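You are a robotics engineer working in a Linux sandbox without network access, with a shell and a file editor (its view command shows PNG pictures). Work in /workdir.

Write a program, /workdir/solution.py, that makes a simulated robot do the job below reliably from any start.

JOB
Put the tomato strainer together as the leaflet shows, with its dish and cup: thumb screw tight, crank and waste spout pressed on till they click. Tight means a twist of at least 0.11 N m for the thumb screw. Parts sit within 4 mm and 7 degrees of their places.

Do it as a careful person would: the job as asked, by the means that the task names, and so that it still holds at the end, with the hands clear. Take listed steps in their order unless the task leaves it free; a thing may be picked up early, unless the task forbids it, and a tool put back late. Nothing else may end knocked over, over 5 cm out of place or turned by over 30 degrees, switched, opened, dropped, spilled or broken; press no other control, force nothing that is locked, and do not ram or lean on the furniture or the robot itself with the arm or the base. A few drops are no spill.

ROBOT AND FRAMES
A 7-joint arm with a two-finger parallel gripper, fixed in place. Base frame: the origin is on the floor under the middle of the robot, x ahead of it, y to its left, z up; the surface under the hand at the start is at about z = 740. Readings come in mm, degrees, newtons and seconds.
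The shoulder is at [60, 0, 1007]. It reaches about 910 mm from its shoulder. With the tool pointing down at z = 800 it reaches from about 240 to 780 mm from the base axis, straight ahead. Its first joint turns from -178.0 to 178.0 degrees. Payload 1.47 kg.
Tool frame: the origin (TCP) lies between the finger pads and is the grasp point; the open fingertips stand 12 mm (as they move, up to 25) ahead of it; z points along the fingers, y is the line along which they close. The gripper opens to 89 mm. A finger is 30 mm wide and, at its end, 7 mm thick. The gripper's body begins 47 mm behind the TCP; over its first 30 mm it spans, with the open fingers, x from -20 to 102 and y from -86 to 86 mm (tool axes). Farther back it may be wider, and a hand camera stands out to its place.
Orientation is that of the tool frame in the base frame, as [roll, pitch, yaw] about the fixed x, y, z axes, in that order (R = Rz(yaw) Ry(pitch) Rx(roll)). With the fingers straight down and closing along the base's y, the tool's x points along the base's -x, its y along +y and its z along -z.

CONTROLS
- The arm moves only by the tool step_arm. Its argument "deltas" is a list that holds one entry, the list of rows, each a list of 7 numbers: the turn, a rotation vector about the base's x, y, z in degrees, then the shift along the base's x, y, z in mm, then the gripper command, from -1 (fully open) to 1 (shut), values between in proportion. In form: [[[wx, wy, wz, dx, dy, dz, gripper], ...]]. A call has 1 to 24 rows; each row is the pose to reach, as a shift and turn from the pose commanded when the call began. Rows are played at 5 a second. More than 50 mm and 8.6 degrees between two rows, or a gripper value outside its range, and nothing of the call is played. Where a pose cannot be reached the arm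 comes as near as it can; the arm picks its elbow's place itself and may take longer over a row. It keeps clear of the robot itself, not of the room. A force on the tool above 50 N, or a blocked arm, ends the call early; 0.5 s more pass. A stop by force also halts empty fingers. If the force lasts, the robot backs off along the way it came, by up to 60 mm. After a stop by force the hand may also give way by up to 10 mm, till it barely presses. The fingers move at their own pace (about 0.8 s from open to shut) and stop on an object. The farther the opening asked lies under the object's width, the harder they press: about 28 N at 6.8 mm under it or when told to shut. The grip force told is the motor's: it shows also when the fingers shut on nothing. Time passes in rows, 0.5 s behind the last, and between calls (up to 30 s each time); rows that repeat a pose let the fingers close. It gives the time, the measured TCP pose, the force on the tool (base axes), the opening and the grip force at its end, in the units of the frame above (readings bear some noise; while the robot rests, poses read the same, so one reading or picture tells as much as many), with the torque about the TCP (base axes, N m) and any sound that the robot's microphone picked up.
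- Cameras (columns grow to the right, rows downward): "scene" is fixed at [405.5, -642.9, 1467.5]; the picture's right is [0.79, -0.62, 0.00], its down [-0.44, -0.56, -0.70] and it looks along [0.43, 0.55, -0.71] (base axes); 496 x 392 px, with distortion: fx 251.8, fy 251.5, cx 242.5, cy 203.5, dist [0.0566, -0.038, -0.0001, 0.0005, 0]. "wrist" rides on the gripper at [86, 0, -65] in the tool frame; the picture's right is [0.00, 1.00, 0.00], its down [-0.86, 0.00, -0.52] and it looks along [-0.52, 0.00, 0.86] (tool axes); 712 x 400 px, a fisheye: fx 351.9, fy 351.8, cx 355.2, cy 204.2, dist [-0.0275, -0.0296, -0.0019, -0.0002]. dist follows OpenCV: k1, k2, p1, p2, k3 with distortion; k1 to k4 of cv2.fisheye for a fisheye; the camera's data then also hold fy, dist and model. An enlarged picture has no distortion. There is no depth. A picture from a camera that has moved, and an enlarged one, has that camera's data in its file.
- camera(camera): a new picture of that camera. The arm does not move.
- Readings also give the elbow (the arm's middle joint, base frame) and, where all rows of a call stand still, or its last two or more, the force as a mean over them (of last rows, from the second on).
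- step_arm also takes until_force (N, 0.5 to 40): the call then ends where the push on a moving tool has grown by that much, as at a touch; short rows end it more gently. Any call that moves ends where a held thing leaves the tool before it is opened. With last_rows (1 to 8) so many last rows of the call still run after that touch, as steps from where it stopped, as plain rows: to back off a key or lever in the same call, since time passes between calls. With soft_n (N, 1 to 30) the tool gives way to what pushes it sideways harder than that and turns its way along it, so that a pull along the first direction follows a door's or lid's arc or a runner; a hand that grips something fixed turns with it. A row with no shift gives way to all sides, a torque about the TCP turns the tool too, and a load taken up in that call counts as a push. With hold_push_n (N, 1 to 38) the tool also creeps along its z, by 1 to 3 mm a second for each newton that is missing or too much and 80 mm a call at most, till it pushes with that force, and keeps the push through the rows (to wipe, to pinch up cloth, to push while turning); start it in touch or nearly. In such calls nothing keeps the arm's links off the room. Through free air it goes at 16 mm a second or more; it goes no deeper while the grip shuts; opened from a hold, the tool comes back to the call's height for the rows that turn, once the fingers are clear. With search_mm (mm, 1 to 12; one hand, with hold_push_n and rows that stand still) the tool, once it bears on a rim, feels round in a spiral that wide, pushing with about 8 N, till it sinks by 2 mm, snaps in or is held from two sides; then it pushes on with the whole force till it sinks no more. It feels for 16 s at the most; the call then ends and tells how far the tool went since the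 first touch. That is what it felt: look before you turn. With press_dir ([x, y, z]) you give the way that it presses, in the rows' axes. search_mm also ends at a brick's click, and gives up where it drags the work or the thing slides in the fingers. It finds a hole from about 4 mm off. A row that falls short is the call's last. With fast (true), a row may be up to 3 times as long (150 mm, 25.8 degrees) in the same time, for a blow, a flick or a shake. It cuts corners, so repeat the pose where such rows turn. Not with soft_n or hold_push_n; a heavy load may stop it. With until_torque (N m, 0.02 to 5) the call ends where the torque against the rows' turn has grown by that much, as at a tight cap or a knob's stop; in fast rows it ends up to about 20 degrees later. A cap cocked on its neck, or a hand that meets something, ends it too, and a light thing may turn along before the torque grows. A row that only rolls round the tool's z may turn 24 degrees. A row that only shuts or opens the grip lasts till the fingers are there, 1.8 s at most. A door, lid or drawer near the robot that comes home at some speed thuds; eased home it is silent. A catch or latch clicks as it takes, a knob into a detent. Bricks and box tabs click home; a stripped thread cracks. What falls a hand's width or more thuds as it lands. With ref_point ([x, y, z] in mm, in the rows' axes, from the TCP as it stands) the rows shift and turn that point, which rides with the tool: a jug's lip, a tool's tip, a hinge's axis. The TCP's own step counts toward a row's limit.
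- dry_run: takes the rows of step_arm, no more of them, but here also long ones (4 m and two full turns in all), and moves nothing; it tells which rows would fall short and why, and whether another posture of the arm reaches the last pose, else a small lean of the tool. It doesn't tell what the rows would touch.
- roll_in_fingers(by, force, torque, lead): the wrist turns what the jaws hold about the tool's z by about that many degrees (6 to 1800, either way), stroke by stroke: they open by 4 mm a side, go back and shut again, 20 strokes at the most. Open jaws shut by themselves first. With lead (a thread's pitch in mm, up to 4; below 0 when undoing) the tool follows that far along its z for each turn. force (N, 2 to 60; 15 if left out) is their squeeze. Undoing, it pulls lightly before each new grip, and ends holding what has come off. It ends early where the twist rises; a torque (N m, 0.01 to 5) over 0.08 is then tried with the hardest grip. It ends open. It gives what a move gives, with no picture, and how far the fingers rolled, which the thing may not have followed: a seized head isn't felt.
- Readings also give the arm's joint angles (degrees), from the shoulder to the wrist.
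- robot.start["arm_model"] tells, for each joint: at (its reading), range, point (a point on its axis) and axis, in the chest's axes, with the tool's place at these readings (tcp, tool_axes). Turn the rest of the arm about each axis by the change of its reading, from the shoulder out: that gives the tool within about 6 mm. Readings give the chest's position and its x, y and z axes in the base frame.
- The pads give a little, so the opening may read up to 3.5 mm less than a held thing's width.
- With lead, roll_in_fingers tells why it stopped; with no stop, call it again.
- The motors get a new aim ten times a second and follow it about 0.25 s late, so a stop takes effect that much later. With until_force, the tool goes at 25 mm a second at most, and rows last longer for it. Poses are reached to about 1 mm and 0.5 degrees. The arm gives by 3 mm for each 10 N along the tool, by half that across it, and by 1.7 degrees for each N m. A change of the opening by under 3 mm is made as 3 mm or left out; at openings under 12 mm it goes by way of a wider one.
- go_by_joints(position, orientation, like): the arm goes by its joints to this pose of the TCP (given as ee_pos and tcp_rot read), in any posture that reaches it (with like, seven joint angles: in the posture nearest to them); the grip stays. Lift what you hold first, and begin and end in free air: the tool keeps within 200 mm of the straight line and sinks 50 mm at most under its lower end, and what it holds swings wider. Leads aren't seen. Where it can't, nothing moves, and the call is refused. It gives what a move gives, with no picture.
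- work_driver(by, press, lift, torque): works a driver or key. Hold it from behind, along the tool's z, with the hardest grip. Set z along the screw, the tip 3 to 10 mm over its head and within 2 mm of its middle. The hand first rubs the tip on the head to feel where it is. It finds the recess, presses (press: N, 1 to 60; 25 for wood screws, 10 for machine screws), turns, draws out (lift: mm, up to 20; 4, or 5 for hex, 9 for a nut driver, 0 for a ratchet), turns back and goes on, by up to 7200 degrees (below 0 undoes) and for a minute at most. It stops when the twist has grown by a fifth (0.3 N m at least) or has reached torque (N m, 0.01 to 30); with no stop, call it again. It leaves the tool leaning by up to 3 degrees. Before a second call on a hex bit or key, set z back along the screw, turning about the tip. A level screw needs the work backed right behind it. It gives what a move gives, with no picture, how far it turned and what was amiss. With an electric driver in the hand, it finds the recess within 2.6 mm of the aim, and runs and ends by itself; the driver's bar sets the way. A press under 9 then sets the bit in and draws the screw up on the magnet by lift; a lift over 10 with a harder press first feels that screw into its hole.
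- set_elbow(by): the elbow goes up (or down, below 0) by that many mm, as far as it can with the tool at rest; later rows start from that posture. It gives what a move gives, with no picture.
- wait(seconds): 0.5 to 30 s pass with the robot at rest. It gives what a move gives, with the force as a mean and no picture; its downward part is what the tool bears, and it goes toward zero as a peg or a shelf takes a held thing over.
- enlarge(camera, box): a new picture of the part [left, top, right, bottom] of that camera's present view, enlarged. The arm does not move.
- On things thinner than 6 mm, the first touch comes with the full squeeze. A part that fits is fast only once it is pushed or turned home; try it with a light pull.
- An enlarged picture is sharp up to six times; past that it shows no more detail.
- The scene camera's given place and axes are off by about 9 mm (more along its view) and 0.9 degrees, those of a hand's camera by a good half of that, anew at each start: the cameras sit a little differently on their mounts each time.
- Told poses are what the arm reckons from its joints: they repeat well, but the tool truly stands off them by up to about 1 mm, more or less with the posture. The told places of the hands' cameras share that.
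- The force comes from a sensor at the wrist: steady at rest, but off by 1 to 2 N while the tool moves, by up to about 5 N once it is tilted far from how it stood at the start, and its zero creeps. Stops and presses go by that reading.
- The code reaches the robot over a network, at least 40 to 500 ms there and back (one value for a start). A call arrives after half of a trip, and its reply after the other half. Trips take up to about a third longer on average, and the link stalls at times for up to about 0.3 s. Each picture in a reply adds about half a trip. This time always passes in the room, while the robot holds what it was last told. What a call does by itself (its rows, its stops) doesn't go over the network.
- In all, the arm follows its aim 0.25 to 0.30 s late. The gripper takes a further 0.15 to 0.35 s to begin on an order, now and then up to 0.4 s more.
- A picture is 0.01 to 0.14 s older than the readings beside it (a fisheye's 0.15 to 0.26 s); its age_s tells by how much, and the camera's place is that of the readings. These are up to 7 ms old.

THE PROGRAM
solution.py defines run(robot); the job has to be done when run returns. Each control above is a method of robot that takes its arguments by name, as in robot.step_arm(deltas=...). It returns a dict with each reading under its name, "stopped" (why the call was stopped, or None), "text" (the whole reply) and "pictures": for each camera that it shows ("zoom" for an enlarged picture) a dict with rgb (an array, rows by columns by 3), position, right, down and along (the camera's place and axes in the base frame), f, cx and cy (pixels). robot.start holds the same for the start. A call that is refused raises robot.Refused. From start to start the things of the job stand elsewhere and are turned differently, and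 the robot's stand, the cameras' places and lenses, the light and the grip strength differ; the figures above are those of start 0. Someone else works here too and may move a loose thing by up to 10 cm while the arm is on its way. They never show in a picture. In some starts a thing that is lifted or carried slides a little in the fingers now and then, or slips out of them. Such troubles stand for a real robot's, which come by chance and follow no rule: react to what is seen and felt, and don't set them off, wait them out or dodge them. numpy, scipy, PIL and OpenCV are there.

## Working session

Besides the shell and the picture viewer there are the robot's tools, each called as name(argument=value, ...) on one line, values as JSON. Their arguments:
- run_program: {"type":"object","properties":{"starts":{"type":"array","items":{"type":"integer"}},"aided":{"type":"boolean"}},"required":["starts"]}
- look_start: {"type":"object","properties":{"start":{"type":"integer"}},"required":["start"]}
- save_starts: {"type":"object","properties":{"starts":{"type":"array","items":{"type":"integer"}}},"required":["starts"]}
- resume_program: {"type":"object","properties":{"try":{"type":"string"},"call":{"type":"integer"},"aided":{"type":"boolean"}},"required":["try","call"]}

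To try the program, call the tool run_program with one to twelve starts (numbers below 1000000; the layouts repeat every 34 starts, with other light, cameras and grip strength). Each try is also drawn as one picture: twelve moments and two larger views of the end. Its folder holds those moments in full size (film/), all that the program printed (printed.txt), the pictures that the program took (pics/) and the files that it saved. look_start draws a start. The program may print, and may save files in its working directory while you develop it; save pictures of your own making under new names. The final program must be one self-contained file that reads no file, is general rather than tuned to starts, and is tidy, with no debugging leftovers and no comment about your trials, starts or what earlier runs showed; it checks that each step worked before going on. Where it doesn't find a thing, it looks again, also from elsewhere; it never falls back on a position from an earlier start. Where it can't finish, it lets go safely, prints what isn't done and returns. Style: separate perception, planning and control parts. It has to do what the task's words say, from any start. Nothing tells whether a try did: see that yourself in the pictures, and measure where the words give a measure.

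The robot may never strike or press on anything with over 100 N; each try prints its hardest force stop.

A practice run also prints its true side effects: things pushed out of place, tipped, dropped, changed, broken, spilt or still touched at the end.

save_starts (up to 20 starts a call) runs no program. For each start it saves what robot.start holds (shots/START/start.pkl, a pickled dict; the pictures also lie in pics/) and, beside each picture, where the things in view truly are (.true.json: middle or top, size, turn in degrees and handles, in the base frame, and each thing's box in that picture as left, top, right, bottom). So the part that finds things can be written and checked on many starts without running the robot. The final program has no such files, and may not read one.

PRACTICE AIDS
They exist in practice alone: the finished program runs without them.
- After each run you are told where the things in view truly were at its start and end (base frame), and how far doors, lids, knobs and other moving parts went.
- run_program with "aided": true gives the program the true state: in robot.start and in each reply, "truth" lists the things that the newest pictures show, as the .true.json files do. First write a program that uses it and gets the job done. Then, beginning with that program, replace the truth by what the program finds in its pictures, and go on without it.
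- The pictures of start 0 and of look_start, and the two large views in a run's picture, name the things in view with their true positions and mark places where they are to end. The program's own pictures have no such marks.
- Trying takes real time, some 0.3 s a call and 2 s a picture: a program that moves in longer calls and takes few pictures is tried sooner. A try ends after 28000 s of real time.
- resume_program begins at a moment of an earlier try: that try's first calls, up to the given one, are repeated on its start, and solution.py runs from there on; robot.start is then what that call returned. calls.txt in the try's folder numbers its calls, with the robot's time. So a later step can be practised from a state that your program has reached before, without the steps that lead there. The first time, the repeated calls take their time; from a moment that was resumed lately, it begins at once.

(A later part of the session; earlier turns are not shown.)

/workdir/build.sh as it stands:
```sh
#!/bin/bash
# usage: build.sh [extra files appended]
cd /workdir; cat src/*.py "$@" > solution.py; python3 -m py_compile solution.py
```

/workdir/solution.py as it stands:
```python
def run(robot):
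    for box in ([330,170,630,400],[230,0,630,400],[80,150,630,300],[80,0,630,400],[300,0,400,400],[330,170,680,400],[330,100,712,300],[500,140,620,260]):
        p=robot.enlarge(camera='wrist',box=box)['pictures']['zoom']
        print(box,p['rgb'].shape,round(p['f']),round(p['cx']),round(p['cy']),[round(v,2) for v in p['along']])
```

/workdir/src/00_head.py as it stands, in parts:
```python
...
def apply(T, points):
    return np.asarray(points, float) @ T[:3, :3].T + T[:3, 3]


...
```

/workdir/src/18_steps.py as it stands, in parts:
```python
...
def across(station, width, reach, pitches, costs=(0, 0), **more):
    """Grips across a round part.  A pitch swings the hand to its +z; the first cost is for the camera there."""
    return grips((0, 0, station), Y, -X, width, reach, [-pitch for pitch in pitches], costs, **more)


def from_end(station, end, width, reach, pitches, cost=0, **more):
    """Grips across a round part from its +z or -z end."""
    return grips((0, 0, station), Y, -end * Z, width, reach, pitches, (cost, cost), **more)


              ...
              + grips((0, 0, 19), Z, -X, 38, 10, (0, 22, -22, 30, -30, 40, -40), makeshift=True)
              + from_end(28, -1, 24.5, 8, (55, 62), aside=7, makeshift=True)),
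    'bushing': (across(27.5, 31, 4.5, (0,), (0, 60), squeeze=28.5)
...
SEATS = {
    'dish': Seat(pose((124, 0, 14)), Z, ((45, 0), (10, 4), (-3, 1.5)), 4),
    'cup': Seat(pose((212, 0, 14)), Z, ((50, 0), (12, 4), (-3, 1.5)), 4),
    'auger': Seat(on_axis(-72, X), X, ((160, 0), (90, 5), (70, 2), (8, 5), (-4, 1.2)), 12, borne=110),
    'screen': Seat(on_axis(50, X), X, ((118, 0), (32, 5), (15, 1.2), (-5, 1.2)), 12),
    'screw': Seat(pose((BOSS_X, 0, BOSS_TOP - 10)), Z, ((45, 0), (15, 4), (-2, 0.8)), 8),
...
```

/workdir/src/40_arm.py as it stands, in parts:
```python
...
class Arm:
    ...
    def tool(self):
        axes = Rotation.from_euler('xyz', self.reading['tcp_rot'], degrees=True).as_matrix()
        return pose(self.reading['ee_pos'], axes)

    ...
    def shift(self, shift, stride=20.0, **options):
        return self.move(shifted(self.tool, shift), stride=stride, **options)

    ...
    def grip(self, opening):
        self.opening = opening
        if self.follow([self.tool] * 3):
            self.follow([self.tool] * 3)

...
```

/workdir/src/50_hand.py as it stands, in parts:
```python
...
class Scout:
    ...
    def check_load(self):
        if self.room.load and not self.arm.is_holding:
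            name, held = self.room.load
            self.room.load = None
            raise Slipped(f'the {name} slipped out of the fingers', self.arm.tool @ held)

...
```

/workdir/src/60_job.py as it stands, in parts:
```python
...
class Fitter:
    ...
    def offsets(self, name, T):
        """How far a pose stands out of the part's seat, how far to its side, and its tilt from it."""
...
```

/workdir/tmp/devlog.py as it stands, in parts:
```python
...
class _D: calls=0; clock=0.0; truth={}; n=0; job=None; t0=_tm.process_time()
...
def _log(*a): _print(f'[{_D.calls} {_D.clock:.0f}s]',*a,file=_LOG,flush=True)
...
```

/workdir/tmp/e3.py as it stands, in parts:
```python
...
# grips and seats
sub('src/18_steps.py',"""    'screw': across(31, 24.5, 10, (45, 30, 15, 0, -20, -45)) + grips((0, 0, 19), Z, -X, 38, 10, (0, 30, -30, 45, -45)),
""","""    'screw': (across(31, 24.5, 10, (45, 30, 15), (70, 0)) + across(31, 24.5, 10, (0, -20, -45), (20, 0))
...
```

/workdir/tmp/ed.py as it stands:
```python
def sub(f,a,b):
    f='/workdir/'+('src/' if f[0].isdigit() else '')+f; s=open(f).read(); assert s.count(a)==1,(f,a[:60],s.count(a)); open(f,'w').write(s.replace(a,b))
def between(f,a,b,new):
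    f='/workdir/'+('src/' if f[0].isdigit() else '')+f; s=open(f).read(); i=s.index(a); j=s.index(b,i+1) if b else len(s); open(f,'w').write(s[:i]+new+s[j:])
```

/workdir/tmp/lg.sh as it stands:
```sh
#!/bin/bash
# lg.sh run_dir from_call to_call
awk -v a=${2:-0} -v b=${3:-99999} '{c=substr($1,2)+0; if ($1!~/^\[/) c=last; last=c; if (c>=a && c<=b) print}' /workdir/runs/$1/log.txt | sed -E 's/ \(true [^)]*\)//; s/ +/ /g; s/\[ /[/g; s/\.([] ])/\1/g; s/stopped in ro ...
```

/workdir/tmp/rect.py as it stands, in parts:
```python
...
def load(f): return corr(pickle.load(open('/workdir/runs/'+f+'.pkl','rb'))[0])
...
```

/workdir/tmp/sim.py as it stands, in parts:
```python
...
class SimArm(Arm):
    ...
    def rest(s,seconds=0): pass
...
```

View /workdir/tmp/m.png

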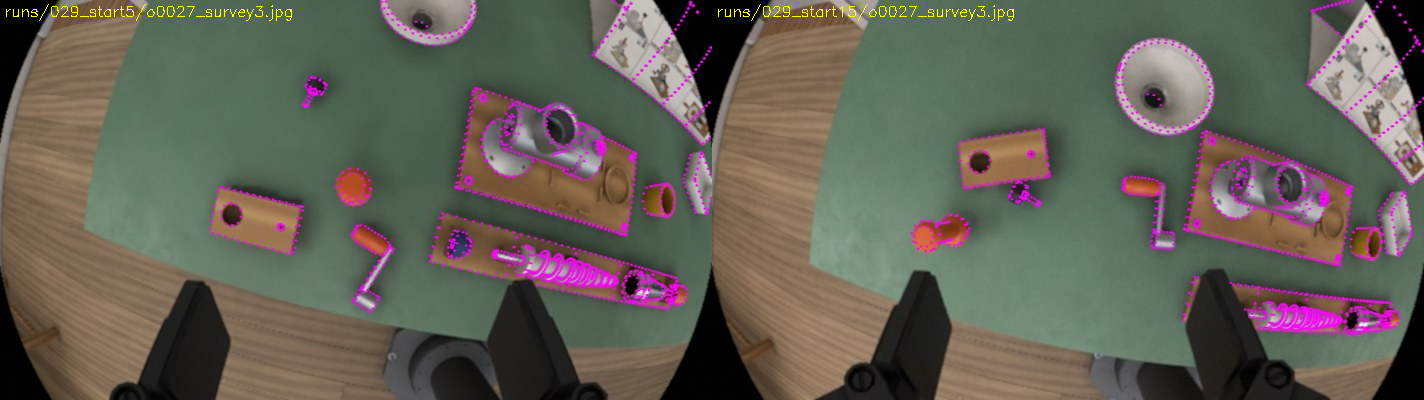

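```bash
cd /workdir/tmp && python3 - <<'E'
from ed import *
sub('18_steps.py',"              + from_end(28, -1, 24.5","              + across(3, 5.6, 6, (0, -20, -35), (30, 30), makeshift=True)\n              + from_end(28, -1, 24.5")
E
cat > drop.py <<'E'

# ---------------------------------------------------------------- dev: emulated drops
DROP=globals().get('DROP') or tuple(SEATS); DROP_SEED=globals().get('DROP_SEED',0); DROP_P=globals().get('DROP_P',1.0)
class _X: rng=None; plan={}; rows=0; busy=False
_follow=Arm.follow
def _dfollow(s,poses,**k):
    job=_D.job; load=job.room.load
    if _X.rng is None:
        _X.rng=np.random.default_rng(int(s.robot.start['joint angles'][0]*10+s.robot.start['ee_pos'][0]*10+1e5)+DROP_SEED)
        _X.plan={n:int(_X.rng.uniform(2,42)) for n in DROP if _X.rng.uniform()<DROP_P}
    if load and load[0] in _X.plan and not _X.busy and s.opening<job.fitter.grip.width:
        n=load[0]
        if _X.plan[n]>len(poses): _X.plan[n]-=len(poses)
        else:
            cut=_X.plan.pop(n); r=_follow(s,poses[:cut],**k)
            if r: return r
            _X.busy=True; op=s.opening; T=s.tool@load[1]
            _log(f'DROP {n} at {apply(T,SHAPES[n].centre).round()} h{apply(T,SHAPES[n].points)[:,2].min()-TABLE:.0f} out {job.fitter.offsets(n,T)[0]:.0f} aside {job.fitter.offsets(n,T)[1]:.0f}')
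            s.grip(s.gap+9); s.rest(0.5); s.grip(op); _X.busy=False
            return 'the held thing left the tool' if not s.is_holding else _follow(s,poses[cut:],**k)
    return _follow(s,poses,**k)
Arm.follow=_dfollow
_persist=Job.persist
def _dpersist(s,action,n):
    ok=_persist(s,action,n)
    if not ok:
        print(f'FAILED {n}')
        if s.room.load:
            s.arm.grip(s.arm.gap+15); s.room.load=None; s.arm.shift(Z*60)
        if n in('auger','screen'): return False
    return True
Job.persist=_dpersist
_print2=print
def print(*a):
    if a[0].startswith('Trying again') : _log('PRINT',*a)
    else: _print2(*a)
E
cd .. && ./build.sh tmp/devlog.py tmp/drop.py
```

```text
(no output)
```

run_program(starts=[0,1,2,4,6,7], aided=true)

```text
start 0: the program ran to its end; ended at 3719 s after 1734 calls; force stops 0; side effects: none; picture: runs/031_start0/film.png
truly, at the start (base frame, mm): pulp dish middle [632.0, -317.0, 761.0], turned -166.0 degrees; skins cup middle [684.0, -179.0, 766.0], turned 142.0 degrees; strainer auger middle [466.0, 24.0, 787.0], turned -84.0 degrees; strainer screen middle [488.0, -188.0, 786.0], turned -84.0 degrees; shaft bushing middle [451.0, 181.0, 786.0], turned -84.0 degrees; strainer hopper middle [690.0, 402.0, 784.0], turned 4.0 degrees; strainer plunger middle [647.0, 278.0, 804.0], turned 173.0 degrees; thumb screw middle [529.0, 583.0, 752.0], turned -28.0 degrees; strainer crank middle [482.0, 343.0, 751.0], turned -173.0 degrees; waste spout middle [500.0, -313.0, 786.0], turned -111.0 degrees; drying rest middle [476.0, -72.0, 763.0], turned -84.0 degrees
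truly, at the end (base frame, mm): pulp dish middle [669.0, 47.0, 775.0], turned 90.0 degrees; skins cup middle [671.0, -42.0, 780.0], turned -174.0 degrees; strainer auger middle [670.0, 96.0, 842.0], turned -56.0 degrees; strainer screen middle [546.0, -79.0, 760.0], turned 177.0 degrees; shaft bushing middle [665.0, 243.0, 752.0], turned 139.0 degrees; strainer hopper middle [670.0, 171.0, 923.0], turned 48.0 degrees; strainer plunger middle [670.0, 170.0, 941.0], turned 162.0 degrees; thumb screw middle [670.0, 107.0, 888.0], turned -74.0 degrees; strainer crank middle [650.0, -308.0, 768.0], turned -178.0 degrees; waste spout middle [540.0, -155.0, 762.0], turned -87.0 degrees; drying rest middle [475.0, -72.0, 763.0], turned -85.0 degrees
FAILED crank
FAILED crank
FAILED spout
The strainer is put together.

start 1: the program ran to its end; ended at 4343 s after 1933 calls; force stops 1, the hardest at 50 N; side effects: strainer plunger on the floor; picture: runs/031_start1/film.png
truly, at the start (base frame, mm): pulp dish middle [576.0, -297.0, 761.0], turned 93.0 degrees; skins cup middle [706.0, -237.0, 766.0], turned 78.0 degrees; strainer auger middle [468.0, 41.0, 787.0], turned -91.0 degrees; strainer screen middle [464.0, -172.0, 786.0], turned -91.0 degrees; shaft bushing middle [470.0, 199.0, 786.0], turned -91.0 degrees; strainer hopper middle [847.0, 288.0, 784.0], turned -150.0 degrees; strainer plunger middle [650.0, 327.0, 804.0], turned -28.0 degrees; thumb screw middle [530.0, 590.0, 752.0], turned 23.0 degrees; strainer crank middle [487.0, 284.0, 751.0], turned -175.0 degrees; waste spout middle [462.0, -297.0, 786.0], turned -117.0 degrees; drying rest middle [466.0, -55.0, 763.0], turned -91.0 degrees
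truly, at the end (base frame, mm): pulp dish middle [669.0, 45.0, 775.0], turned 90.0 degrees; skins cup middle [670.0, -43.0, 780.0], turned 52.0 degrees; strainer auger middle [670.0, 128.0, 844.0], turned -2.0 degrees; strainer screen middle [670.0, 45.0, 839.0], turned 175.0 degrees; shaft bushing middle [550.0, 225.0, 755.0], turned -60.0 degrees; strainer hopper middle [907.0, -47.0, 776.0], turned -77.0 degrees; thumb screw middle [670.0, 107.0, 888.0], turned 58.0 degrees; strainer crank middle [708.0, 180.0, 765.0], turned 128.0 degrees; waste spout middle [608.0, -251.0, 758.0], turned -34.0 degrees; drying rest middle [466.0, -55.0, 763.0], turned -91.0 degrees
FAILED bushing
FAILED crank
FAILED crank
FAILED spout
FAILED hopper
FAILED plunger
The strainer is put together.

start 2: the program ran to its end; ended at 2542 s after 1022 calls; force stops 0; side effects: none; picture: runs/031_start2/film.png
truly, at the start (base frame, mm): pulp dish middle [599.0, -318.0, 761.0], turned 87.0 degrees; skins cup middle [457.0, -328.0, 766.0], turned -38.0 degrees; strainer auger middle [475.0, 138.0, 787.0], turned -92.0 degrees; strainer screen middle [466.0, -75.0, 786.0], turned -92.0 degrees; shaft bushing middle [481.0, 296.0, 786.0], turned -92.0 degrees; strainer hopper middle [739.0, 200.0, 784.0], turned 38.0 degrees; strainer plunger middle [754.0, 434.0, 804.0], turned -58.0 degrees; thumb screw middle [687.0, 327.0, 752.0], turned -67.0 degrees; strainer crank middle [555.0, 432.0, 751.0], turned 179.0 degrees; waste spout middle [461.0, -200.0, 786.0], turned -119.0 degrees; drying rest middle [471.0, 42.0, 763.0], turned -92.0 degrees
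truly, at the end (base frame, mm): pulp dish middle [620.0, 95.0, 775.0], turned 89.0 degrees; skins cup middle [620.0, 9.0, 780.0], turned 34.0 degrees; strainer screen middle [620.0, 114.0, 843.0], turned 139.0 degrees; shaft bushing middle [620.0, 268.0, 843.0], turned -179.0 degrees; strainer hopper middle [620.0, 220.0, 923.0], turned 57.0 degrees; strainer plunger middle [620.0, 220.0, 941.0], turned -122.0 degrees; thumb screw middle [620.0, 157.0, 888.0], turned -109.0 degrees; strainer crank middle [549.0, 260.0, 775.0], turned 29.0 degrees; waste spout middle [620.0, 46.0, 841.0], turned 97.0 degrees; drying rest middle [471.0, 42.0, 763.0], turned -92.0 degrees
FAILED crank
FAILED crank
The strainer is put together.

start 4: the program ran to its end; ended at 2978 s after 1358 calls; force stops 0; side effects: none; picture: runs/031_start4/film.png
truly, at the start (base frame, mm): pulp dish middle [590.0, -169.0, 761.0], turned 41.0 degrees; skins cup middle [770.0, 188.0, 766.0], turned -144.0 degrees; strainer auger middle [453.0, 62.0, 787.0], turned -89.0 degrees; strainer screen middle [458.0, -152.0, 786.0], turned -89.0 degrees; shaft bushing middle [450.0, 220.0, 786.0], turned -89.0 degrees; strainer hopper middle [752.0, 476.0, 784.0], turned -121.0 degrees; strainer plunger middle [451.0, 639.0, 804.0], turned -140.0 degrees; thumb screw middle [583.0, 385.0, 752.0], turned 13.0 degrees; strainer crank middle [463.0, 337.0, 751.0], turned 166.0 degrees; waste spout middle [461.0, -277.0, 786.0], turned -115.0 degrees; drying rest middle [456.0, -34.0, 763.0], turned -89.0 degrees
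truly, at the end (base frame, mm): pulp dish middle [620.0, 96.0, 775.0], turned 90.0 degrees; skins cup middle [619.0, 8.0, 780.0], turned -106.0 degrees; strainer auger middle [620.0, 144.0, 842.0], turned -179.0 degrees; strainer screen middle [619.0, 81.0, 837.0], turned 151.0 degrees; shaft bushing middle [811.0, 450.0, 755.0], turned -111.0 degrees; strainer hopper middle [620.0, 219.0, 923.0], turned -160.0 degrees; strainer plunger middle [619.0, 220.0, 941.0], turned -107.0 degrees; thumb screw middle [620.0, 157.0, 888.0], turned -73.0 degrees; strainer crank middle [574.0, 480.0, 751.0], turned -150.0 degrees; waste spout middle [616.0, 9.0, 783.0], turned 143.0 degrees; drying rest middle [456.0, -34.0, 763.0], turned -89.0 degrees
FAILED bushing
FAILED crank
FAILED crank
FAILED spout
The strainer is put together.

start 6: the program ran to its end; ended at 3227 s after 1560 calls; force stops 1, the hardest at 58 N; side effects: strainer funnel on the floor; picture: runs/031_start6/film.png
truly, at the start (base frame, mm): pulp dish middle [575.0, -250.0, 761.0], turned -116.0 degrees; skins cup middle [597.0, -386.0, 766.0], turned 85.0 degrees; strainer auger middle [425.0, 5.0, 787.0], turned -87.0 degrees; strainer screen middle [435.0, -208.0, 786.0], turned -87.0 degrees; shaft bushing middle [418.0, 163.0, 786.0], turned -87.0 degrees; strainer hopper middle [720.0, 319.0, 784.0], turned 116.0 degrees; strainer plunger middle [459.0, 578.0, 804.0], turned 50.0 degrees; thumb screw middle [531.0, 188.0, 752.0], turned 20.0 degrees; strainer crank middle [561.0, 295.0, 751.0], turned 173.0 degrees; waste spout middle [441.0, -333.0, 786.0], turned -114.0 degrees; peg block middle [450.0, 422.0, 752.0], turned -90.0 degrees
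truly, at the end (base frame, mm): pulp dish middle [620.0, -4.0, 775.0], turned -90.0 degrees; skins cup middle [620.0, -92.0, 780.0], turned 7.0 degrees; strainer auger middle [620.0, 46.0, 842.0], turned -65.0 degrees; strainer screen middle [619.0, -18.0, 837.0], turned 136.0 degrees; shaft bushing middle [578.0, 407.0, 755.0], turned -89.0 degrees; strainer hopper middle [620.0, 120.0, 923.0], turned -142.0 degrees; strainer plunger middle [620.0, 120.0, 941.0], turned -3.0 degrees; thumb screw middle [620.0, 57.0, 888.0], turned 166.0 degrees; strainer crank middle [600.0, -400.0, 751.0], turned 150.0 degrees; drying rest middle [430.0, -91.0, 763.0], turned -87.0 degrees
FAILED bushing
FAILED crank
FAILED crank
FAILED spout
The strainer is put together.

start 7: the program ran to its end; ended at 7613 s after 2873 calls; force stops 0; side effects: strainer plunger on the floor; picture: runs/031_start7/film.png
truly, at the start (base frame, mm): pulp dish middle [647.0, -261.0, 761.0], turned -136.0 degrees; skins cup middle [527.0, -444.0, 766.0], turned 66.0 degrees; strainer auger middle [480.0, -1.0, 787.0], turned -89.0 degrees; strainer screen middle [483.0, -214.0, 786.0], turned -89.0 degrees; shaft bushing middle [478.0, 157.0, 786.0], turned -90.0 degrees; strainer hopper middle [764.0, 126.0, 784.0], turned 18.0 degrees; strainer plunger middle [666.0, 270.0, 804.0], turned -69.0 degrees; thumb screw middle [646.0, 412.0, 752.0], turned -148.0 degrees; strainer crank middle [489.0, 292.0, 751.0], turned 161.0 degrees; waste spout middle [484.0, -339.0, 786.0], turned -116.0 degrees; peg block middle [500.0, 422.0, 752.0], turned -90.0 degrees; drying rest middle [481.0, -97.0, 763.0], turned -89.0 degrees
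truly, at the end (base frame, mm): pulp dish middle [669.0, -5.0, 775.0], turned -91.0 degrees; skins cup middle [671.0, -91.0, 780.0], turned -145.0 degrees; strainer auger middle [670.0, 78.0, 844.0], turned -117.0 degrees; strainer screen middle [671.0, -6.0, 839.0], turned 164.0 degrees; shaft bushing middle [550.0, 225.0, 755.0], turned 120.0 degrees; strainer hopper middle [1120.0, -16.0, 778.0], turned -73.0 degrees; thumb screw middle [670.0, 57.0, 888.0], turned -177.0 degrees; strainer crank middle [755.0, 247.0, 751.0], turned -139.0 degrees; waste spout middle [598.0, -350.0, 758.0], turned 0.0 degrees; drying rest middle [481.0, -97.0, 763.0], turned -89.0 degrees
FAILED bushing
FAILED crank
FAILED crank
FAILED spout
FAILED hopper
FAILED plunger
The strainer is put together.
```

```bash
cd /workdir; for s in 0 1 2 4 6 7; do echo "== $s"; W=125 tmp/lg.sh 031_start$s | grep -E "DROP|PRINT|TRUTH" | sed -E 's/PRINT (Trying again: )?//; s/ [0-9]+s\]/]/; s/slipped out of the fingers/SLIP/' | grep -v "SLIP" | awk '{k=$0; sub(/^\[[0-9]+\] /,"",k); if (k==last){n++} else {if(n>0)printf " (x%d)",n+1; n=0; printf "\n%s",$0}; last=k}' | head -42; echo; done
```

```text
== 0

[42] DROP dish at [662 -184 857] h95 out 82 aside 230
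[50] TRUTH moved cup [684.0, -179.0, 766.0] -> [756.0, -128.0, 766.0] 160.0 0
[101] The dish is in its place.
[107] the cup is not where it was.
[149] The cup is in its place.
[170] DROP auger at [670 40 846] h87 out 88 aside 1
[217] The auger is in its place.
[235] DROP screen at [670 -53 875] h110 out 118 aside 30
[296] The screen is in its place.
[313] DROP screw at [575 375 754] h2 out -136 aside 280
[365] The screw is in its place.
[374] DROP plunger at [647 278 824] h20 out -118 aside 110
[429] DROP bushing at [670 256 844] h88 out 45 aside 1
[487] there is no way to grip the bushing. (x4)
[728] TRUTH moved auger [670.0, 128.0, 844.0] -> [670.0, 93.0, 842.0] -24.0 87
[728] TRUTH moved screen [670.0, 63.0, 842.0] -> [669.0, 28.0, 838.0] 10.0 93
[732] The bushing is in its place.
[746] DROP crank at [704 287 891] h139 out 28 aside 45
[812] TRUTH moved bushing [670.0, 212.0, 845.0] -> [665.0, 243.0, 752.0] 139.0 14
[1193] there is no way to grip the crank. (x2)
[1213] FAILED crank (x2)
[1365] The crank is in its place.
[1388] DROP spout at [670 -26 863] h103 out 22 aside 26
[1446] TRUTH moved cup [669.0, -42.0, 780.0] -> [677.0, -32.0, 788.0] -176.0 26
[1446] TRUTH moved auger [669.0, 90.0, 841.0] -> [667.0, 93.0, 843.0] -27.0 88
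[1446] TRUTH moved screen [667.0, 25.0, 833.0] -> [662.0, 30.0, 841.0] 162.0 92
[1454] TRUTH moved cup [677.0, -32.0, 788.0] -> [671.0, -42.0, 780.0] -174.0 0
[1454] TRUTH moved screen [662.0, 30.0, 841.0] -> [550.0, -80.0, 761.0] -180.0 99
[1538] TRUTH moved screen [550.0, -80.0, 761.0] -> [546.0, -79.0, 760.0] 178.0 98
[1547] the spout is not where it was.
[1585] the fingers missed the spout. (x3)
[1669] FAILED spout
[1678] The spout is in its place.
[1698] DROP hopper at [669 170 941] h157 out 17 aside 1
[1706] The hopper is in its place.
[1730] The plunger is in its place.
[1734] The strainer is put together.
== 1

[37] DROP dish at [578 -297 781] h19 out 6 aside 355
[55] The dish is in its place.
[77] The cup is in its place.
[96] DROP auger at [670 -13 845] h86 out 142 aside 0
[141] The auger is in its place.
[151] DROP screen at [463 -172 831] h66 out 237 aside 207
[202] The screen is in its place.
[217] DROP screw at [710 107 982] h223 out 88 aside 40
[313] The screw is in its place.
[326] DROP plunger at [624 400 841] h37 out -101 aside 235
[380] DROP bushing at [670 238 844] h88 out 26 aside 1
[389] TRUTH moved auger [670.0, 128.0, 844.0] -> [670.0, 116.0, 844.0] -3.0 88
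[389] TRUTH moved screen [670.0, 62.0, 841.0] -> [670.0, 52.0, 841.0] 166.0 94
[437] TRUTH moved screen [670.0, 52.0, 841.0] -> [671.0, 39.0, 838.0] 169.0 94
[467] TRUTH moved auger [670.0, 120.0, 844.0] -> [670.0, 128.0, 844.0] -2.0 88
[558] TRUTH moved screen [670.0, 37.0, 836.0] -> [670.0, 32.0, 836.0] 171.0 95
[625] FAILED bushing
[630] TRUTH moved bushing [669.0, 260.0, 846.0] -> [550.0, 225.0, 755.0] -60.0 90
[635] The bushing is in its place.
[655] DROP crank at [704 273 853] h94 out 15 aside 1
[682] there is no way to grip the crank. (x7)
[760] FAILED crank (x2)
[890] The crank is in its place.
[918] DROP spout at [616 -275 804] h44 out 276 aside 72
[971] TRUTH moved screen [670.0, 34.0, 836.0] -> [669.0, 44.0, 839.0] 175.0 96
[1150] the spout is not where it was.
[1150] FAILED spout
[1158] The spout is in its place.
[1170] DROP hopper at [769 210 936] h152 out 12 aside 107
[1217] there is no way to grip the hopper. (x6)
[1453] FAILED hopper
[1462] The hopper is in its place.
[1491] the plunger has not stayed in its place. (x3)
[1696] the plunger is not to be seen.
[1706] there is no way to grip the plunger.
[1721] the plunger is not where it was.
[1826] the plunger is not to be seen. (x2)
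[1930] FAILED plunger
[1930] The plunger is in its place.
[1933] The strainer is put together.
== 2

[87] The dish is in its place.
[107] DROP cup at [621 8 831] h64 out 50 aside 1
[128] The cup is in its place.
[151] DROP auger at [620 42 845] h86 out 137 aside 1
[208] The auger is in its place.
[227] DROP screen at [620 89 845] h80 out 26 aside 1
[245] The screen is in its place.
[255] DROP screw at [686 327 771] h19 out -120 aside 179
[354] The screw is in its place.
[370] DROP bushing at [620 310 846] h90 out 48 aside 0
[439] The bushing is in its place.
[459] DROP crank at [653 313 854] h94 out 4 aside 1
[468] TRUTH moved bushing [620.0, 262.0, 844.0] -> [620.0, 267.0, 844.0] 179.0 94
[508] there is no way to grip the crank. (x7)
[753] FAILED crank (x2)
[892] The crank is in its place.
[917] DROP spout at [621 46 843] h85 out 1 aside 2
[925] The spout is in its place.
[948] DROP hopper at [620 220 931] h146 out 6 aside 1
[965] The hopper is in its place.
[984] DROP plunger at [620 220 977] h173 out 34 aside 0
[1018] The plunger is in its place.
[1021] The strainer is put together.
== 4

[46] DROP dish at [620 95 778] h17 out 3 aside 1
[62] The dish is in its place.
[75] DROP cup at [620 8 830] h64 out 50 aside 1
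[136] The cup is in its place.
[155] DROP auger at [620 50 845] h86 out 127 aside 0
[216] The auger is in its place.
[235] DROP screen at [620 20 845] h80 out 94 aside 0
[287] The screen is in its place.
[307] DROP screw at [620 157 939] h180 out 45 aside 1
[347] The screw is in its place.
[365] DROP bushing at [620 281 845] h89 out 21 aside 0
[374] TRUTH moved auger [620.0, 178.0, 844.0] -> [620.0, 162.0, 843.0] -179.0 88
[374] TRUTH moved screen [620.0, 113.0, 842.0] -> [620.0, 98.0, 840.0] 165.0 94
[440] TRUTH moved auger [620.0, 162.0, 843.0] -> [620.0, 143.0, 842.0] -179.0 87
[440] TRUTH moved screen [620.0, 98.0, 840.0] -> [620.0, 76.0, 836.0] 160.0 94
[446] there is no way to grip the bushing. (x5)
[486] FAILED bushing
[490] The bushing is in its place.
[503] DROP crank at [644 348 874] h116 out 41 aside 24
[1028] FAILED crank (x2)
[1139] The crank is in its place.
[1159] DROP spout at [602 -55 860] h100 out 101 aside 28
[1212] TRUTH moved screen [619.0, 76.0, 835.0] -> [619.0, 81.0, 837.0] 167.0 94
[1213] no pose of the hand is in reach and clear. (x7)
[1225] FAILED spout
[1229] TRUTH moved spout [614.0, 10.0, 892.0] -> [616.0, 9.0, 783.0] 143.0 180
[1231] The spout is in its place.
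[1250] DROP hopper at [621 219 930] h146 out 6 aside 0
[1267] The hopper is in its place.
[1279] DROP plunger at [582 478 910] h105 out -31 aside 264
[1307] the arm finds no way. (x3)
[1354] The plunger is in its place.
[1358] The strainer is put together.
== 6

[46] DROP dish at [620 -5 809] h48 out 33 aside 1
[83] The dish is in its place.
[99] DROP cup at [620 -92 830] h64 out 50 aside 0
[171] The cup is in its place.
[193] DROP auger at [619 -31 844] h85 out 109 aside 1
[239] The auger is in its place.
[260] DROP screen at [620 -46 845] h80 out 61 aside 1
[311] The screen is in its place.
[324] DROP screw at [530 122 845] h94 out -46 aside 109
[418] The screw is in its place.
[431] DROP hopper at [639 423 822] h38 out -103 aside 304
[482] DROP bushing at [621 209 845] h89 out 48 aside 0
[523] TRUTH moved auger [620.0, 78.0, 844.0] -> [620.0, 52.0, 843.0] -21.0 88
[523] TRUTH moved screen [620.0, 12.0, 841.0] -> [620.0, -14.0, 839.0] 11.0 93
[555] TRUTH moved auger [620.0, 52.0, 843.0] -> [620.0, 45.0, 842.0] -29.0 87
[555] TRUTH moved screen [619.0, -14.0, 838.0] -> [620.0, -21.0, 837.0] 13.0 94
[563] there is no way to grip the bushing. (x5)
[604] FAILED bushing
[608] The bushing is in its place.
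[626] DROP crank at [653 234 854] h94 out 26 aside 0
[1227] FAILED crank (x2)
[1342] The crank is in its place.
[1368] DROP spout at [629 -79 852] h92 out 25 aside 17
[1425] TRUTH moved cup [621.0, -92.0, 780.0] -> [619.0, -88.0, 784.0] 7.0 9
[1425] TRUTH moved screen [619.0, -24.0, 835.0] -> [619.0, -19.0, 836.0] 150.0 96
[1428] no pose of the hand is in reach and clear.
[1430] TRUTH moved cup [619.0, -88.0, 784.0] -> [620.0, -92.0, 780.0] 7.0 0
[1430] no pose of the hand is in reach and clear. (x6)
[1440] FAILED spout
[1444] TRUTH moved spout [625.0, -62.0, 913.0] -> [825.0, -829.0, 31.0] 172.0 68
[1449] TRUTH moved spout [825.0, -829.0, 31.0] -> [797.0, -829.0, 18.0] -22.0 90
[1454] The spout is in its place.
[1467] TRUTH moved bushing [578.0, 421.0, 757.0] -> [579.0, 407.0, 755.0] -91.0 90
[1480] The hopper is in its place.
[1493] DROP plunger at [604 334 960] h156 out 17 aside 215
[1556] The plunger is in its place.
[1560] The strainer is put together.
== 7

[46] DROP dish at [669 -5 779] h17 out 3 aside 0
[62] The dish is in its place.
[79] DROP cup at [671 -92 830] h64 out 50 aside 1
[138] The cup is in its place.
[147] DROP auger at [481 -1 821] h62 out 80 aside 191
[198] The auger is in its place.
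[218] DROP screen at [669 -98 845] h80 out 113 aside 1
[263] The screen is in its place.
[279] DROP screw at [625 375 761] h9 out -129 aside 326
[330] The screw is in its place.
[367] DROP bushing at [670 208 845] h89 out 47 aside 0
[386] the bushing is not where it was.
[427] TRUTH moved screen [670.0, 13.0, 842.0] -> [670.0, -11.0, 837.0] 166.0 94
[457] TRUTH moved auger [670.0, 78.0, 844.0] -> [670.0, 69.0, 844.0] -114.0 88
[457] TRUTH moved screen [670.0, -11.0, 837.0] -> [671.0, -21.0, 836.0] 170.0 95
[487] TRUTH moved auger [670.0, 69.0, 844.0] -> [670.0, 78.0, 844.0] -88.0 88
[487] TRUTH moved screen [671.0, -21.0, 836.0] -> [670.0, -13.0, 837.0] 171.0 95
[584] FAILED bushing
[589] TRUTH moved bushing [670.0, 210.0, 846.0] -> [550.0, 225.0, 755.0] 120.0 90
[594] The bushing is in its place.
[610] DROP crank at [704 236 884] h124 out 27 aside 30
[632] there is no way to grip the crank. (x7)
[728] FAILED crank (x2)
[859] The crank is in its place.
[887] TRUTH moved screen [671.0, -16.0, 836.0] -> [670.0, -7.0, 839.0] 165.0 96
[890] DROP spout at [579 -170 814] h47 out 124 aside 92
[1121] FAILED spout
[1127] TRUTH moved spout [575.0, -200.0, 795.0] -> [598.0, -350.0, 758.0] 0.0 90
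[1132] The spout is in its place.
[1146] DROP hopper at [698 125 976] h192 out 52 aside 28
[1334] the hopper is not to be seen. (x7)
[2399] FAILED hopper
[2409] The hopper is in its place.
[2423] DROP plunger at [641 267 916] h111 out -27 aside 150
[2469] the plunger has not stayed in its place.
[2532] the plunger is not to be seen. (x6)
[2860] FAILED plunger
[2869] The plunger is in its place.
[2873] The strainer is put together.
```

```bash
cd /workdir && for r in 031_start0 031_start1 031_start2 031_start4 031_start6 031_start7; do echo "== $r"; grep -E "push screen|seated screen|seated screw|roll|push auger|seated auger" runs/$r/log.txt | sed -E 's/ +/ /g; s/\[ /[/g; s/\.([] ])/\1/g; s/ j \[.*//' | cut -c1-190 | head -9; done; echo; echo NORMAL; grep -h "seated screen" runs/029*/log.txt | sed -E 's/ +/ /g; s/\[ /[/g; s/\.([] ])/\1/g' | cut -c1-150
```

```text
== 031_start0
[206 421s] push auger True short by -0.7 [670 68 852] lean 19>90 face -90 F [-1 -6.6 -1 ] gap 30.0
[210 426s] seated auger q=0.67 offsets [-0.4 1.4 0.1] in stand [-72.4 -0.6 103.4] err [-0.5 0 -0.4] (true [670.0, 129.0, 844.0] 0.0/90)
[286 598s] push screen True short by -0.3 [670 58 858] lean 0>90 face -90 F [-1.5 -5.8 0.2] gap 36.9
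[290 604s] seated screen q=0.74 offsets [1.6 0.8 3.6] in stand [51.6 -0.2 104.9] err [-0.2 0.6 -0.4] (true [670.0, 63.0, 842.0] 13.0/94)
[346 712s] seated screw q=0.88 offsets [-0.3 0.9 0 ] in stand [62.2 -0.4 134.5] err [-0.4 0.8 -0.3] (true [670.0, 107.0, 894.0] -75.0/0)
[353 786s] roll ['fingers rolled: 1070.0'] [669.2 107.3 923.3]
[354 848s] roll ['fingers rolled: 900.0'] [669.8 107 920.9]
[355 882s] roll_in_fingers the twist at the wrist rose to the torque asked for [] F [0.3 -0.2 -0.1] gap 36.0
[355 882s] roll ['fingers rolled: 183.0'] [669.7 107 920.9]
== 031_start1
[131 242s] push auger True short by -0.4 [670 71 857] lean 0>9 face -90 F [-1.2 -7.2 -0.6] gap 30.0
[135 247s] seated auger q=0.78 offsets [-0.3 1 0.7] in stand [-72.3 -0.2 105.1] err [-0 -0.4 -0 ] (true [670.0, 129.0, 844.0] 0.0/90)
[192 354s] push screen True short by 0.1 [670 58 858] lean 0>90 face -90 F [-1.2 -8.3 0.2] gap 38.0
[196 359s] seated screen q=0.83 offsets [1.3 0.4 2.8] in stand [51.3 0.2 105.2] err [0.4 -0.4 -0.3] (true [670.0, 64.0, 843.0] 161.0/93)
[283 516s] seated screw q=0.92 offsets [-0.1 0.1 0.2] in stand [63 -0.1 134.7] err [-0 -0.2 -0.2] (true [670.0, 107.0, 894.0] 55.0/0)
[291 593s] roll ['fingers rolled: 1070.0'] [669.9 106.6 923 ]
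[292 654s] roll ['fingers rolled: 900.0'] [669.9 106.2 920.5]
[293 688s] roll_in_fingers the twist at the wrist rose to the torque asked for [] F [-0.2 -0.2 -0.1] gap 36.9
[293 688s] roll ['fingers rolled: 182.0'] [669.4 106.4 921 ]
== 031_start2
[190 388s] push auger True short by 0.1 [620 121 857] lean 5>94 face -90 F [-0.8 -7.1 -0.4] gap 30.4
[194 393s] seated auger q=0.75 offsets [0 1 0] in stand [-72 0.8 104.1] err [0.9 -0.1 1.1] (true [620.0, 179.0, 844.0] 180.0/90)
[231 457s] push screen False short by 22.0 [620 108 859] lean 0>90 face -90 F [0 1.4 2.4] gap 38.9
[241 487s] push screen True short by 0.2 [620 111 867] lean 4>-90 face -90 F [-0.1 -9.8 1.7] gap 38.9
[245 492s] seated screen q=0.74 offsets [1.1 0.3 2.3] in stand [51.1 0.5 105.3] err [0 0.2 1.1] (true [620.0, 114.0, 843.0] 100.0/92)
[326 667s] seated screw q=0.92 offsets [-1.1 1.5 0.1] in stand [64.4 -0.4 133.7] err [-0.2 -1.2 -0.4] (true [620.0, 157.0, 894.0] -111.0/0)
[334 745s] roll ['fingers rolled: 1080.0'] [620.2 157 922.1]
[335 807s] roll ['fingers rolled: 880.0'] [620.9 156.6 920.1]
[336 841s] roll_in_fingers the twist at the wrist rose to the torque asked for [] F [-0.4 0 0.5] gap 36.7
== 031_start4
[206 448s] push auger True short by -0.6 [620 116 851] lean 20>90 face -90 F [-0.8 -4.8 -2 ] gap 30.0
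[210 453s] seated auger q=0.70 offsets [-0.1 1.2 0.1] in stand [-72.1 -0.2 103.5] err [0.2 -1.2 -0.1] (true [620.0, 179.0, 844.0] -180.0/90)
[273 581s] push screen True short by -0.2 [620 98 850] lean 29>90 face -90 F [-0.8 -7.6 -2.1] gap 36.3
[277 586s] seated screen q=0.86 offsets [2 0.9 3.7] in stand [52.1 -0.2 104.8] err [0.3 -0.8 -0.4] (true [620.0, 113.0, 842.0] 167.0/94)
[331 736s] roll ['fingers rolled: 1080.0'] [620.2 156.2 923.5]
[332 798s] roll ['fingers rolled: 880.0'] [619.2 155.7 922.2]
[333 832s] roll_in_fingers the twist at the wrist rose to the torque asked for [] F [0.3 -0.1 -0.4] gap 37.2
[333 832s] roll ['fingers rolled: 190.0'] [620.1 156.4 922 ]
[343 844s] seated screw q=0.85 offsets [-6.2 0.4 0.4] in stand [62.8 0.3 128.6] err [0.6 -0.8 -0.1] (true [620.0, 157.0, 888.0] -73.0/0)
== 031_start6
[229 461s] push auger True short by -0.5 [620 20 856] lean 6>92 face -91 F [-1.2 -5 -1.1] gap 29.9
[233 466s] seated auger q=0.77 offsets [-0.3 0.6 0.2] in stand [-72.3 -0.1 104.6] err [0.3 -0.7 0.6] (true [620.0, 79.0, 844.0] 0.0/90)
[264 516s] push screen False short by 33.5 [620 7 859] lean 0>90 face -90 F [-0.2 0.5 3.1] gap 41.8
[297 596s] push screen True short by 0.1 [621 2 853] lean 20>90 face -89 F [-0.6 -7.1 -0.7] gap 36.7
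[301 601s] seated screen q=0.85 offsets [2.5 0.5 3.8] in stand [52.6 -0.1 105.3] err [0.4 -0 1 ] (true [620.0, 12.0, 841.0] 14.0/94)
[392 769s] seated screw q=0.85 offsets [0 0.4 0.3] in stand [62.5 -0 134.8] err [0.2 -0.2 0.2] (true [620.0, 57.0, 894.0] 162.0/0)
[399 843s] roll ['fingers rolled: 1060.0'] [620.1 56.5 924.3]
[400 904s] roll ['fingers rolled: 900.0'] [620.9 56.3 922 ]
[401 939s] roll_in_fingers the twist at the wrist rose to the torque asked for [] F [1.1 0.7 0.8] gap 36.7
== 031_start7
[188 393s] push auger True short by -0.6 [670 21 858] lean 1>159 face -90 F [-1.1 -6.6 -0.1] gap 29.9
[192 399s] seated auger q=0.60 offsets [-0.6 1.2 0.2] in stand [-72.6 -0.1 103.4] err [0.2 -0.4 -0.1] (true [670.0, 79.0, 844.0] -180.0/90)
[253 518s] push screen True short by -0.3 [670 8 859] lean 0>90 face -91 F [-2 -8.2 -1.1] gap 38.0
[257 524s] seated screen q=0.81 offsets [1.4 0.9 3.2] in stand [51.4 0.8 104.9] err [0.1 0.1 0.2] (true [670.0, 13.0, 842.0] 165.0/93)
[312 639s] seated screw q=0.89 offsets [-0.1 0.5 0.2] in stand [62.9 0.5 134.7] err [0.4 -0.4 -0.1] (true [670.0, 57.0, 894.0] -179.0/0)
[319 718s] roll ['fingers rolled: 1070.0'] [670.5 56.4 924.3]
[320 781s] roll ['fingers rolled: 900.0'] [669.2 56.8 922.8]
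[321 824s] roll_in_fingers the twist at the wrist rose to the torque asked for [] F [-0.3 -0.4 -0.2] gap 37.7
[321 824s] roll ['fingers rolled: 182.0'] [669.8 57 922.4]

NORMAL
[137 270s] seated screen q=0.84 offsets [1 0.1 2.3] in stand [51.1 0 105.5] err [0.8 -0 0.6] (true [570.0, 214.0, 843.0] 57.0/92)
[286 710s] seated screen q=0.80 offsets [1.5 0.2 0.8] in stand [51.5 0.2 104.8] err [0.3 0.5 0.4] (true [570.0, 213.0, 844.0] 17.0/91)
[121 203s] seated screen q=0.78 offsets [0.9 0.2 2.3] in stand [50.9 0.3 105.2] err [-0.4 0 0.4] (true [570.0, -36.0, 843.0] 101.0/92)
[351 762s] seated screen q=0.83 offsets [1.6 0.5 0.8] in stand [51.6 0.1 104.5] err [0.5 -0.7 0.2] (true [570.0, -36.0, 844.0] 166.0/91)
[121 220s] seated screen q=0.78 offsets [0.9 0.3 2.3] in stand [50.9 0.2 105.2] err [1 0.1 0.5] (true [570.0, 114.0, 843.0] 70.0/92)
[288 688s] seated screen q=0.81 offsets [1.4 0.3 0.7] in stand [51.4 0.1 104.7] err [0.4 -0.4 0.6] (true [570.0, 114.0, 844.0] 32.0/91)
[125 201s] seated screen q=0.77 offsets [1.1 0.1 2.3] in stand [51.1 0 105.4] err [0.6 0.2 0.3] (true [570.0, 64.0, 843.0] 71.0/92)
[305 666s] seated screen q=0.80 offsets [1.3 0.3 1.1] in stand [51.3 0 105 ] err [-0 -0.1 0.4] (true [571.0, 64.0, 844.0] 157.0/91)
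[125 218s] seated screen q=0.73 offsets [0.7 0.1 2.1] in stand [50.7 -0.1 105.5] err [0.2 0.5 0.6] (true [670.0, 114.0, 843.0] 92.0/92)
[255 615s] seated screen q=0.80 offsets [1.7 0.1 0.5] in stand [51.7 -0.1 104.8] err [0.2 0.5 0.5] (true [670.0, 113.0, 844.0] 171.0/90)
[123 220s] seated screen q=0.75 offsets [0.9 0 2.1] in stand [50.9 -0 105.4] err [0.5 -0.3 0.3] (true [570.0, 164.0, 843.0] 88.0/92)
[235 588s] seated screen q=0.78 offsets [1.4 0.5 0.7] in stand [51.4 -0.3 104.4] err [0.8 0.1 -0.1] (true [570.0, 163.0, 844.0] 167.0/90)
[203 440s] seated screen q=0.79 offsets [1 0.2 2.3] in stand [51 -0.3 105.2] err [-0.4 -0.8 -0.2] (true [571.0, 114.0, 843.0] 65.0/92)
[351 927s] seated screen q=0.74 offsets [1.5 0.4 0.5] in stand [51.6 -0.3 105.3] err [0.1 -0.4 0.6] (true [570.0, 113.0, 844.0] 12.0/90)
[126 287s] seated screen q=0.76 offsets [0.9 0.5 2.1] in stand [50.9 0.1 105 ] err [1.1 -1.1 0.3] (true [620.0, 164.0, 843.0] 74.0/92)
```

```bash
cd /workdir && for f in runs/02[2-9]*/log.txt; do a=$(grep "push screen True" $f | head -1| sed -E 's/.*short by //; s/ +/ /g; s/\[ /[/g; s/\.([] ])/\1/g; s/ j \[.*//'); b=$(grep "seated screen" $f | sed -E 's/.*offsets (\[[^]]*\]).*\/([0-9]+)\)/\1 \2/' | tr '\n' ' '| sed -E 's/ +/ /g'); [ -n "$a" ] && echo "$(echo $f | cut -c6-16) $a | $b"; done; W=200 tmp/lg.sh 031_start1 186 197
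```

```text
022_start0/ -0.2 [670 58 859] lean 0>-90 face -90 F [0.7 -6.4 -0.7] gap 38.0 | [0.7 1.6 2.3] 92 [1.5 0.4 0.7] 90 
022_start1/ 0.0 [670 58 858] lean 0>90 face -90 F [-0.4 -8.8 0.4] gap 38.0 | [1.1 1.7 2.2] 92 [1.6 0.4 0.2] 90 
022_start2/ 0.2 [621 109 859] lean 0>90 face -90 F [-1.6 -9.1 0.7] gap 38.3 | [0.9 1.8 2.3] 92 [3. 0.3 0.8] 90 [2.6 1.1 2. ] 92 
022_start3/ -0.2 [519 107 858] lean 0>-90 face -90 F [-2.6 -10.8 2.7] gap 38.0 | [0.7 2. 2. ] 92 
022_start7/ -0.5 [670 8 858] lean 0>-90 face -90 F [-0.6 -6.6 0.2] gap 38.0 | [0.5 2. 2.2] 92 [1.5 0.7 0.5] 90 
023_start2/ 0.1 [621 109 859] lean 0>90 face -90 F [-3.9 -9.3 -0.3] gap 38.3 | [1.1 1.7 2.3] 92 [3.3 1.4 0.7] 90 
023_start3/ -0.1 [523 107 858] lean 15>180 face -91 F [0.5 -8.6 -2.4] gap 38.0 | [1.6 3.1 3.4] 94 [1.3 3.7 3.6] 94 [1.4 3.7 3.6] 94 [1.9 3.3 3.5] 94 [1.8 3.8 3.6] 94 [1.8 3.8 3.6] 94 [0.6 1.5 2. ] 92 
023_start4/ -0.2 [620 107 859] lean 0>-90 face -90 F [-2.1 -7.9 -0.8] gap 38.1 | [0.6 1.6 2.1] 92 [1.5 0.4 0.6] 90 
023_start5/ -0.1 [620 157 859] lean 0>-91 face -90 F [-2.2 -8.6 1 ] gap 38.1 | [0.8 2. 2.1] 92 
023_start6/ -0.2 [620 8 859] lean 0>-90 face -90 F [-1.8 -7.9 0.2] gap 38.5 | [0.7 1.7 2.1] 92 [1.8 0.4 0.5] 90 
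023_start7/ -0.3 [670 7 858] lean 0>-90 face -90 F [-0.6 -6.8 0.5] gap 38.0 | [0.6 1.9 2.2] 92 [1.4 0.6 0.3] 90 
023_start8/ -0.0 [620 158 859] lean 0>-90 face -90 F [-1.3 -8.2 1 ] gap 38.0 | [1.1 1.8 2.2] 92 
023_start9/ -0.1 [570 108 858] lean 0>90 face -90 F [-0.4 -8.8 0.3] gap 38.1 | [0.8 1.8 2.4] 92 [1.8 0.4 0.5] 90 
025_start10 -0.3 [570 7 858] lean 0>90 face -90 F [0.5 -8.2 -2.1] gap 38.0 | [0.8 0.2 2.1] 92 [1.3 0.3 0.7] 90 
025_start11 0.2 [670 8 859] lean 0>-90 face -90 F [0.3 -7.1 -1.4] gap 38.0 | [1.1 0.1 2.3] 92 
025_start12 -0.3 [570 108 859] lean 0>90 face -90 F [-1 -9.1 -0.5] gap 38.1 | [0.6 0.5 2.1] 92 [1.2 0.5 1.4] 91 
025_start3/ 0.2 [520 107 857] lean 0>-90 face -90 F [-1.4 -10.5 -0.7] gap 38.0 | [1. 0.3 2.2] 92 
025_start5/ -0.2 [621 157 859] lean 0>90 face -90 F [-2.5 -8.2 -0.9] gap 38.4 | [0.8 0.2 2.3] 92 
025_start8/ -0.3 [620 158 859] lean 0>-90 face -90 F [-2.1 -8.1 0.9] gap 38.0 | [0.7 0.2 2.3] 92 [1.1 0.3 1.2] 91 
028_start11 -0.2 [670 7 859] lean 0>90 face -90 F [-2.4 -7.7 -0.1] gap 38.0 | [1.2 0.3 2.5] 92 [1.5 0.3 1.1] 90 
028_start12 -0.1 [570 109 859] lean 0>90 face -90 F [1 -8.3 -1.4] gap 38.4 | [0.7 0.4 2.1] 92 [1.3 0.2 0.4] 90 
028_start3/ -0.0 [520 107 858] lean 0>90 face -90 F [-2.5 -10.7 1.1] gap 38.0 | [1.1 0.3 2.3] 92 [1.4 0.5 0.1] 90 
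028_start5/ -0.3 [620 156 859] lean 0>99 face -90 F [-1.1 -8.2 0.3] gap 38.1 | [1.2 0.1 2.2] 92 
029_start13 0.1 [571 205 858] lean 1>90 face -90 F [-2.7 -9.1 0.1] gap 37.2 | [1. 0.1 2.3] 92 [1.5 0.2 0.8] 91 
029_start14 -0.4 [570 -42 859] lean 0>-91 face -90 F [-0.7 -8.4 -1.8] gap 37.9 | [0.9 0.2 2.3] 92 [1.6 0.5 0.8] 91 
029_start15 -0.1 [571 108 859] lean 0>90 face -90 F [-0.3 -8.7 -1.3] gap 38.1 | [0.9 0.3 2.3] 92 [1.4 0.3 0.7] 91 
029_start16 0.2 [570 59 860] lean 0>90 face -90 F [-2 -9.6 0.6] gap 38.5 | [1.1 0.1 2.3] 92 [1.3 0.3 1.1] 91 
029_start17 -0.1 [670 108 859] lean 0>-90 face -90 F [-0.5 -6.7 0.1] gap 38.0 | [0.7 0.1 2.1] 92 [1.7 0.1 0.5] 90 
029_start18 -0.3 [570 158 859] lean 0>-89 face -90 F [-0.9 -7.7 0.5] gap 38.4 | [0.9 0. 2.1] 92 [1.4 0.5 0.7] 90 
029_start19 -0.1 [570 107 858] lean 0>90 face -90 F [-2.1 -8.1 0.2] gap 38.0 | [1. 0.2 2.3] 92 [1.5 0.4 0.5] 90 
029_start5/ -0.3 [620 156 859] lean 0>90 face -90 F [-1.4 -7.6 -0.4] gap 38.1 | [0.9 0.5 2.1] 92 
[186 338s] stand from here [0 0 -0]
[189 341s] held screen q=0.86 gap 38.0 change [-0 0 -0 0 0 0] err [0.2 0.2 -0.4]
[192 354s] SHORT [670 63 858] lean 0>90 face -90 got [670 58 858] lean 0>45 face -90 [7 34 -2 89 2 57 94] clock: 354.0 ee_pos: [670.2, 57.6, 858.0] tcp_rot: [-179.8, 0.2, -90.0] ft_force: [-1.2, -8.3,
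[192 354s] push screen True short by 0.1 [670 58 858] lean 0>90 face -90 F [-1.2 -8.3 0.2] gap 38.0 j [7 34 -2 89 2 57 94]
[194 358s] SHORT [670 58 918] lean 0>45 face -90 got [670 64 918] lean 0>27 face -90 [8 30 -2 84 1 66 95] clock: 357.8 ee_pos: [669.6, 64.4, 917.9] tcp_rot: [-179.8, 0.1, -90.0] ft_force: [-0.3, -0.2,
[196 359s] seated screen q=0.83 offsets [1.3 0.4 2.8] in stand [51.3 0.2 105.2] err [0.4 -0.4 -0.3]
[196 359s] STEP keep dish cpu 63
```

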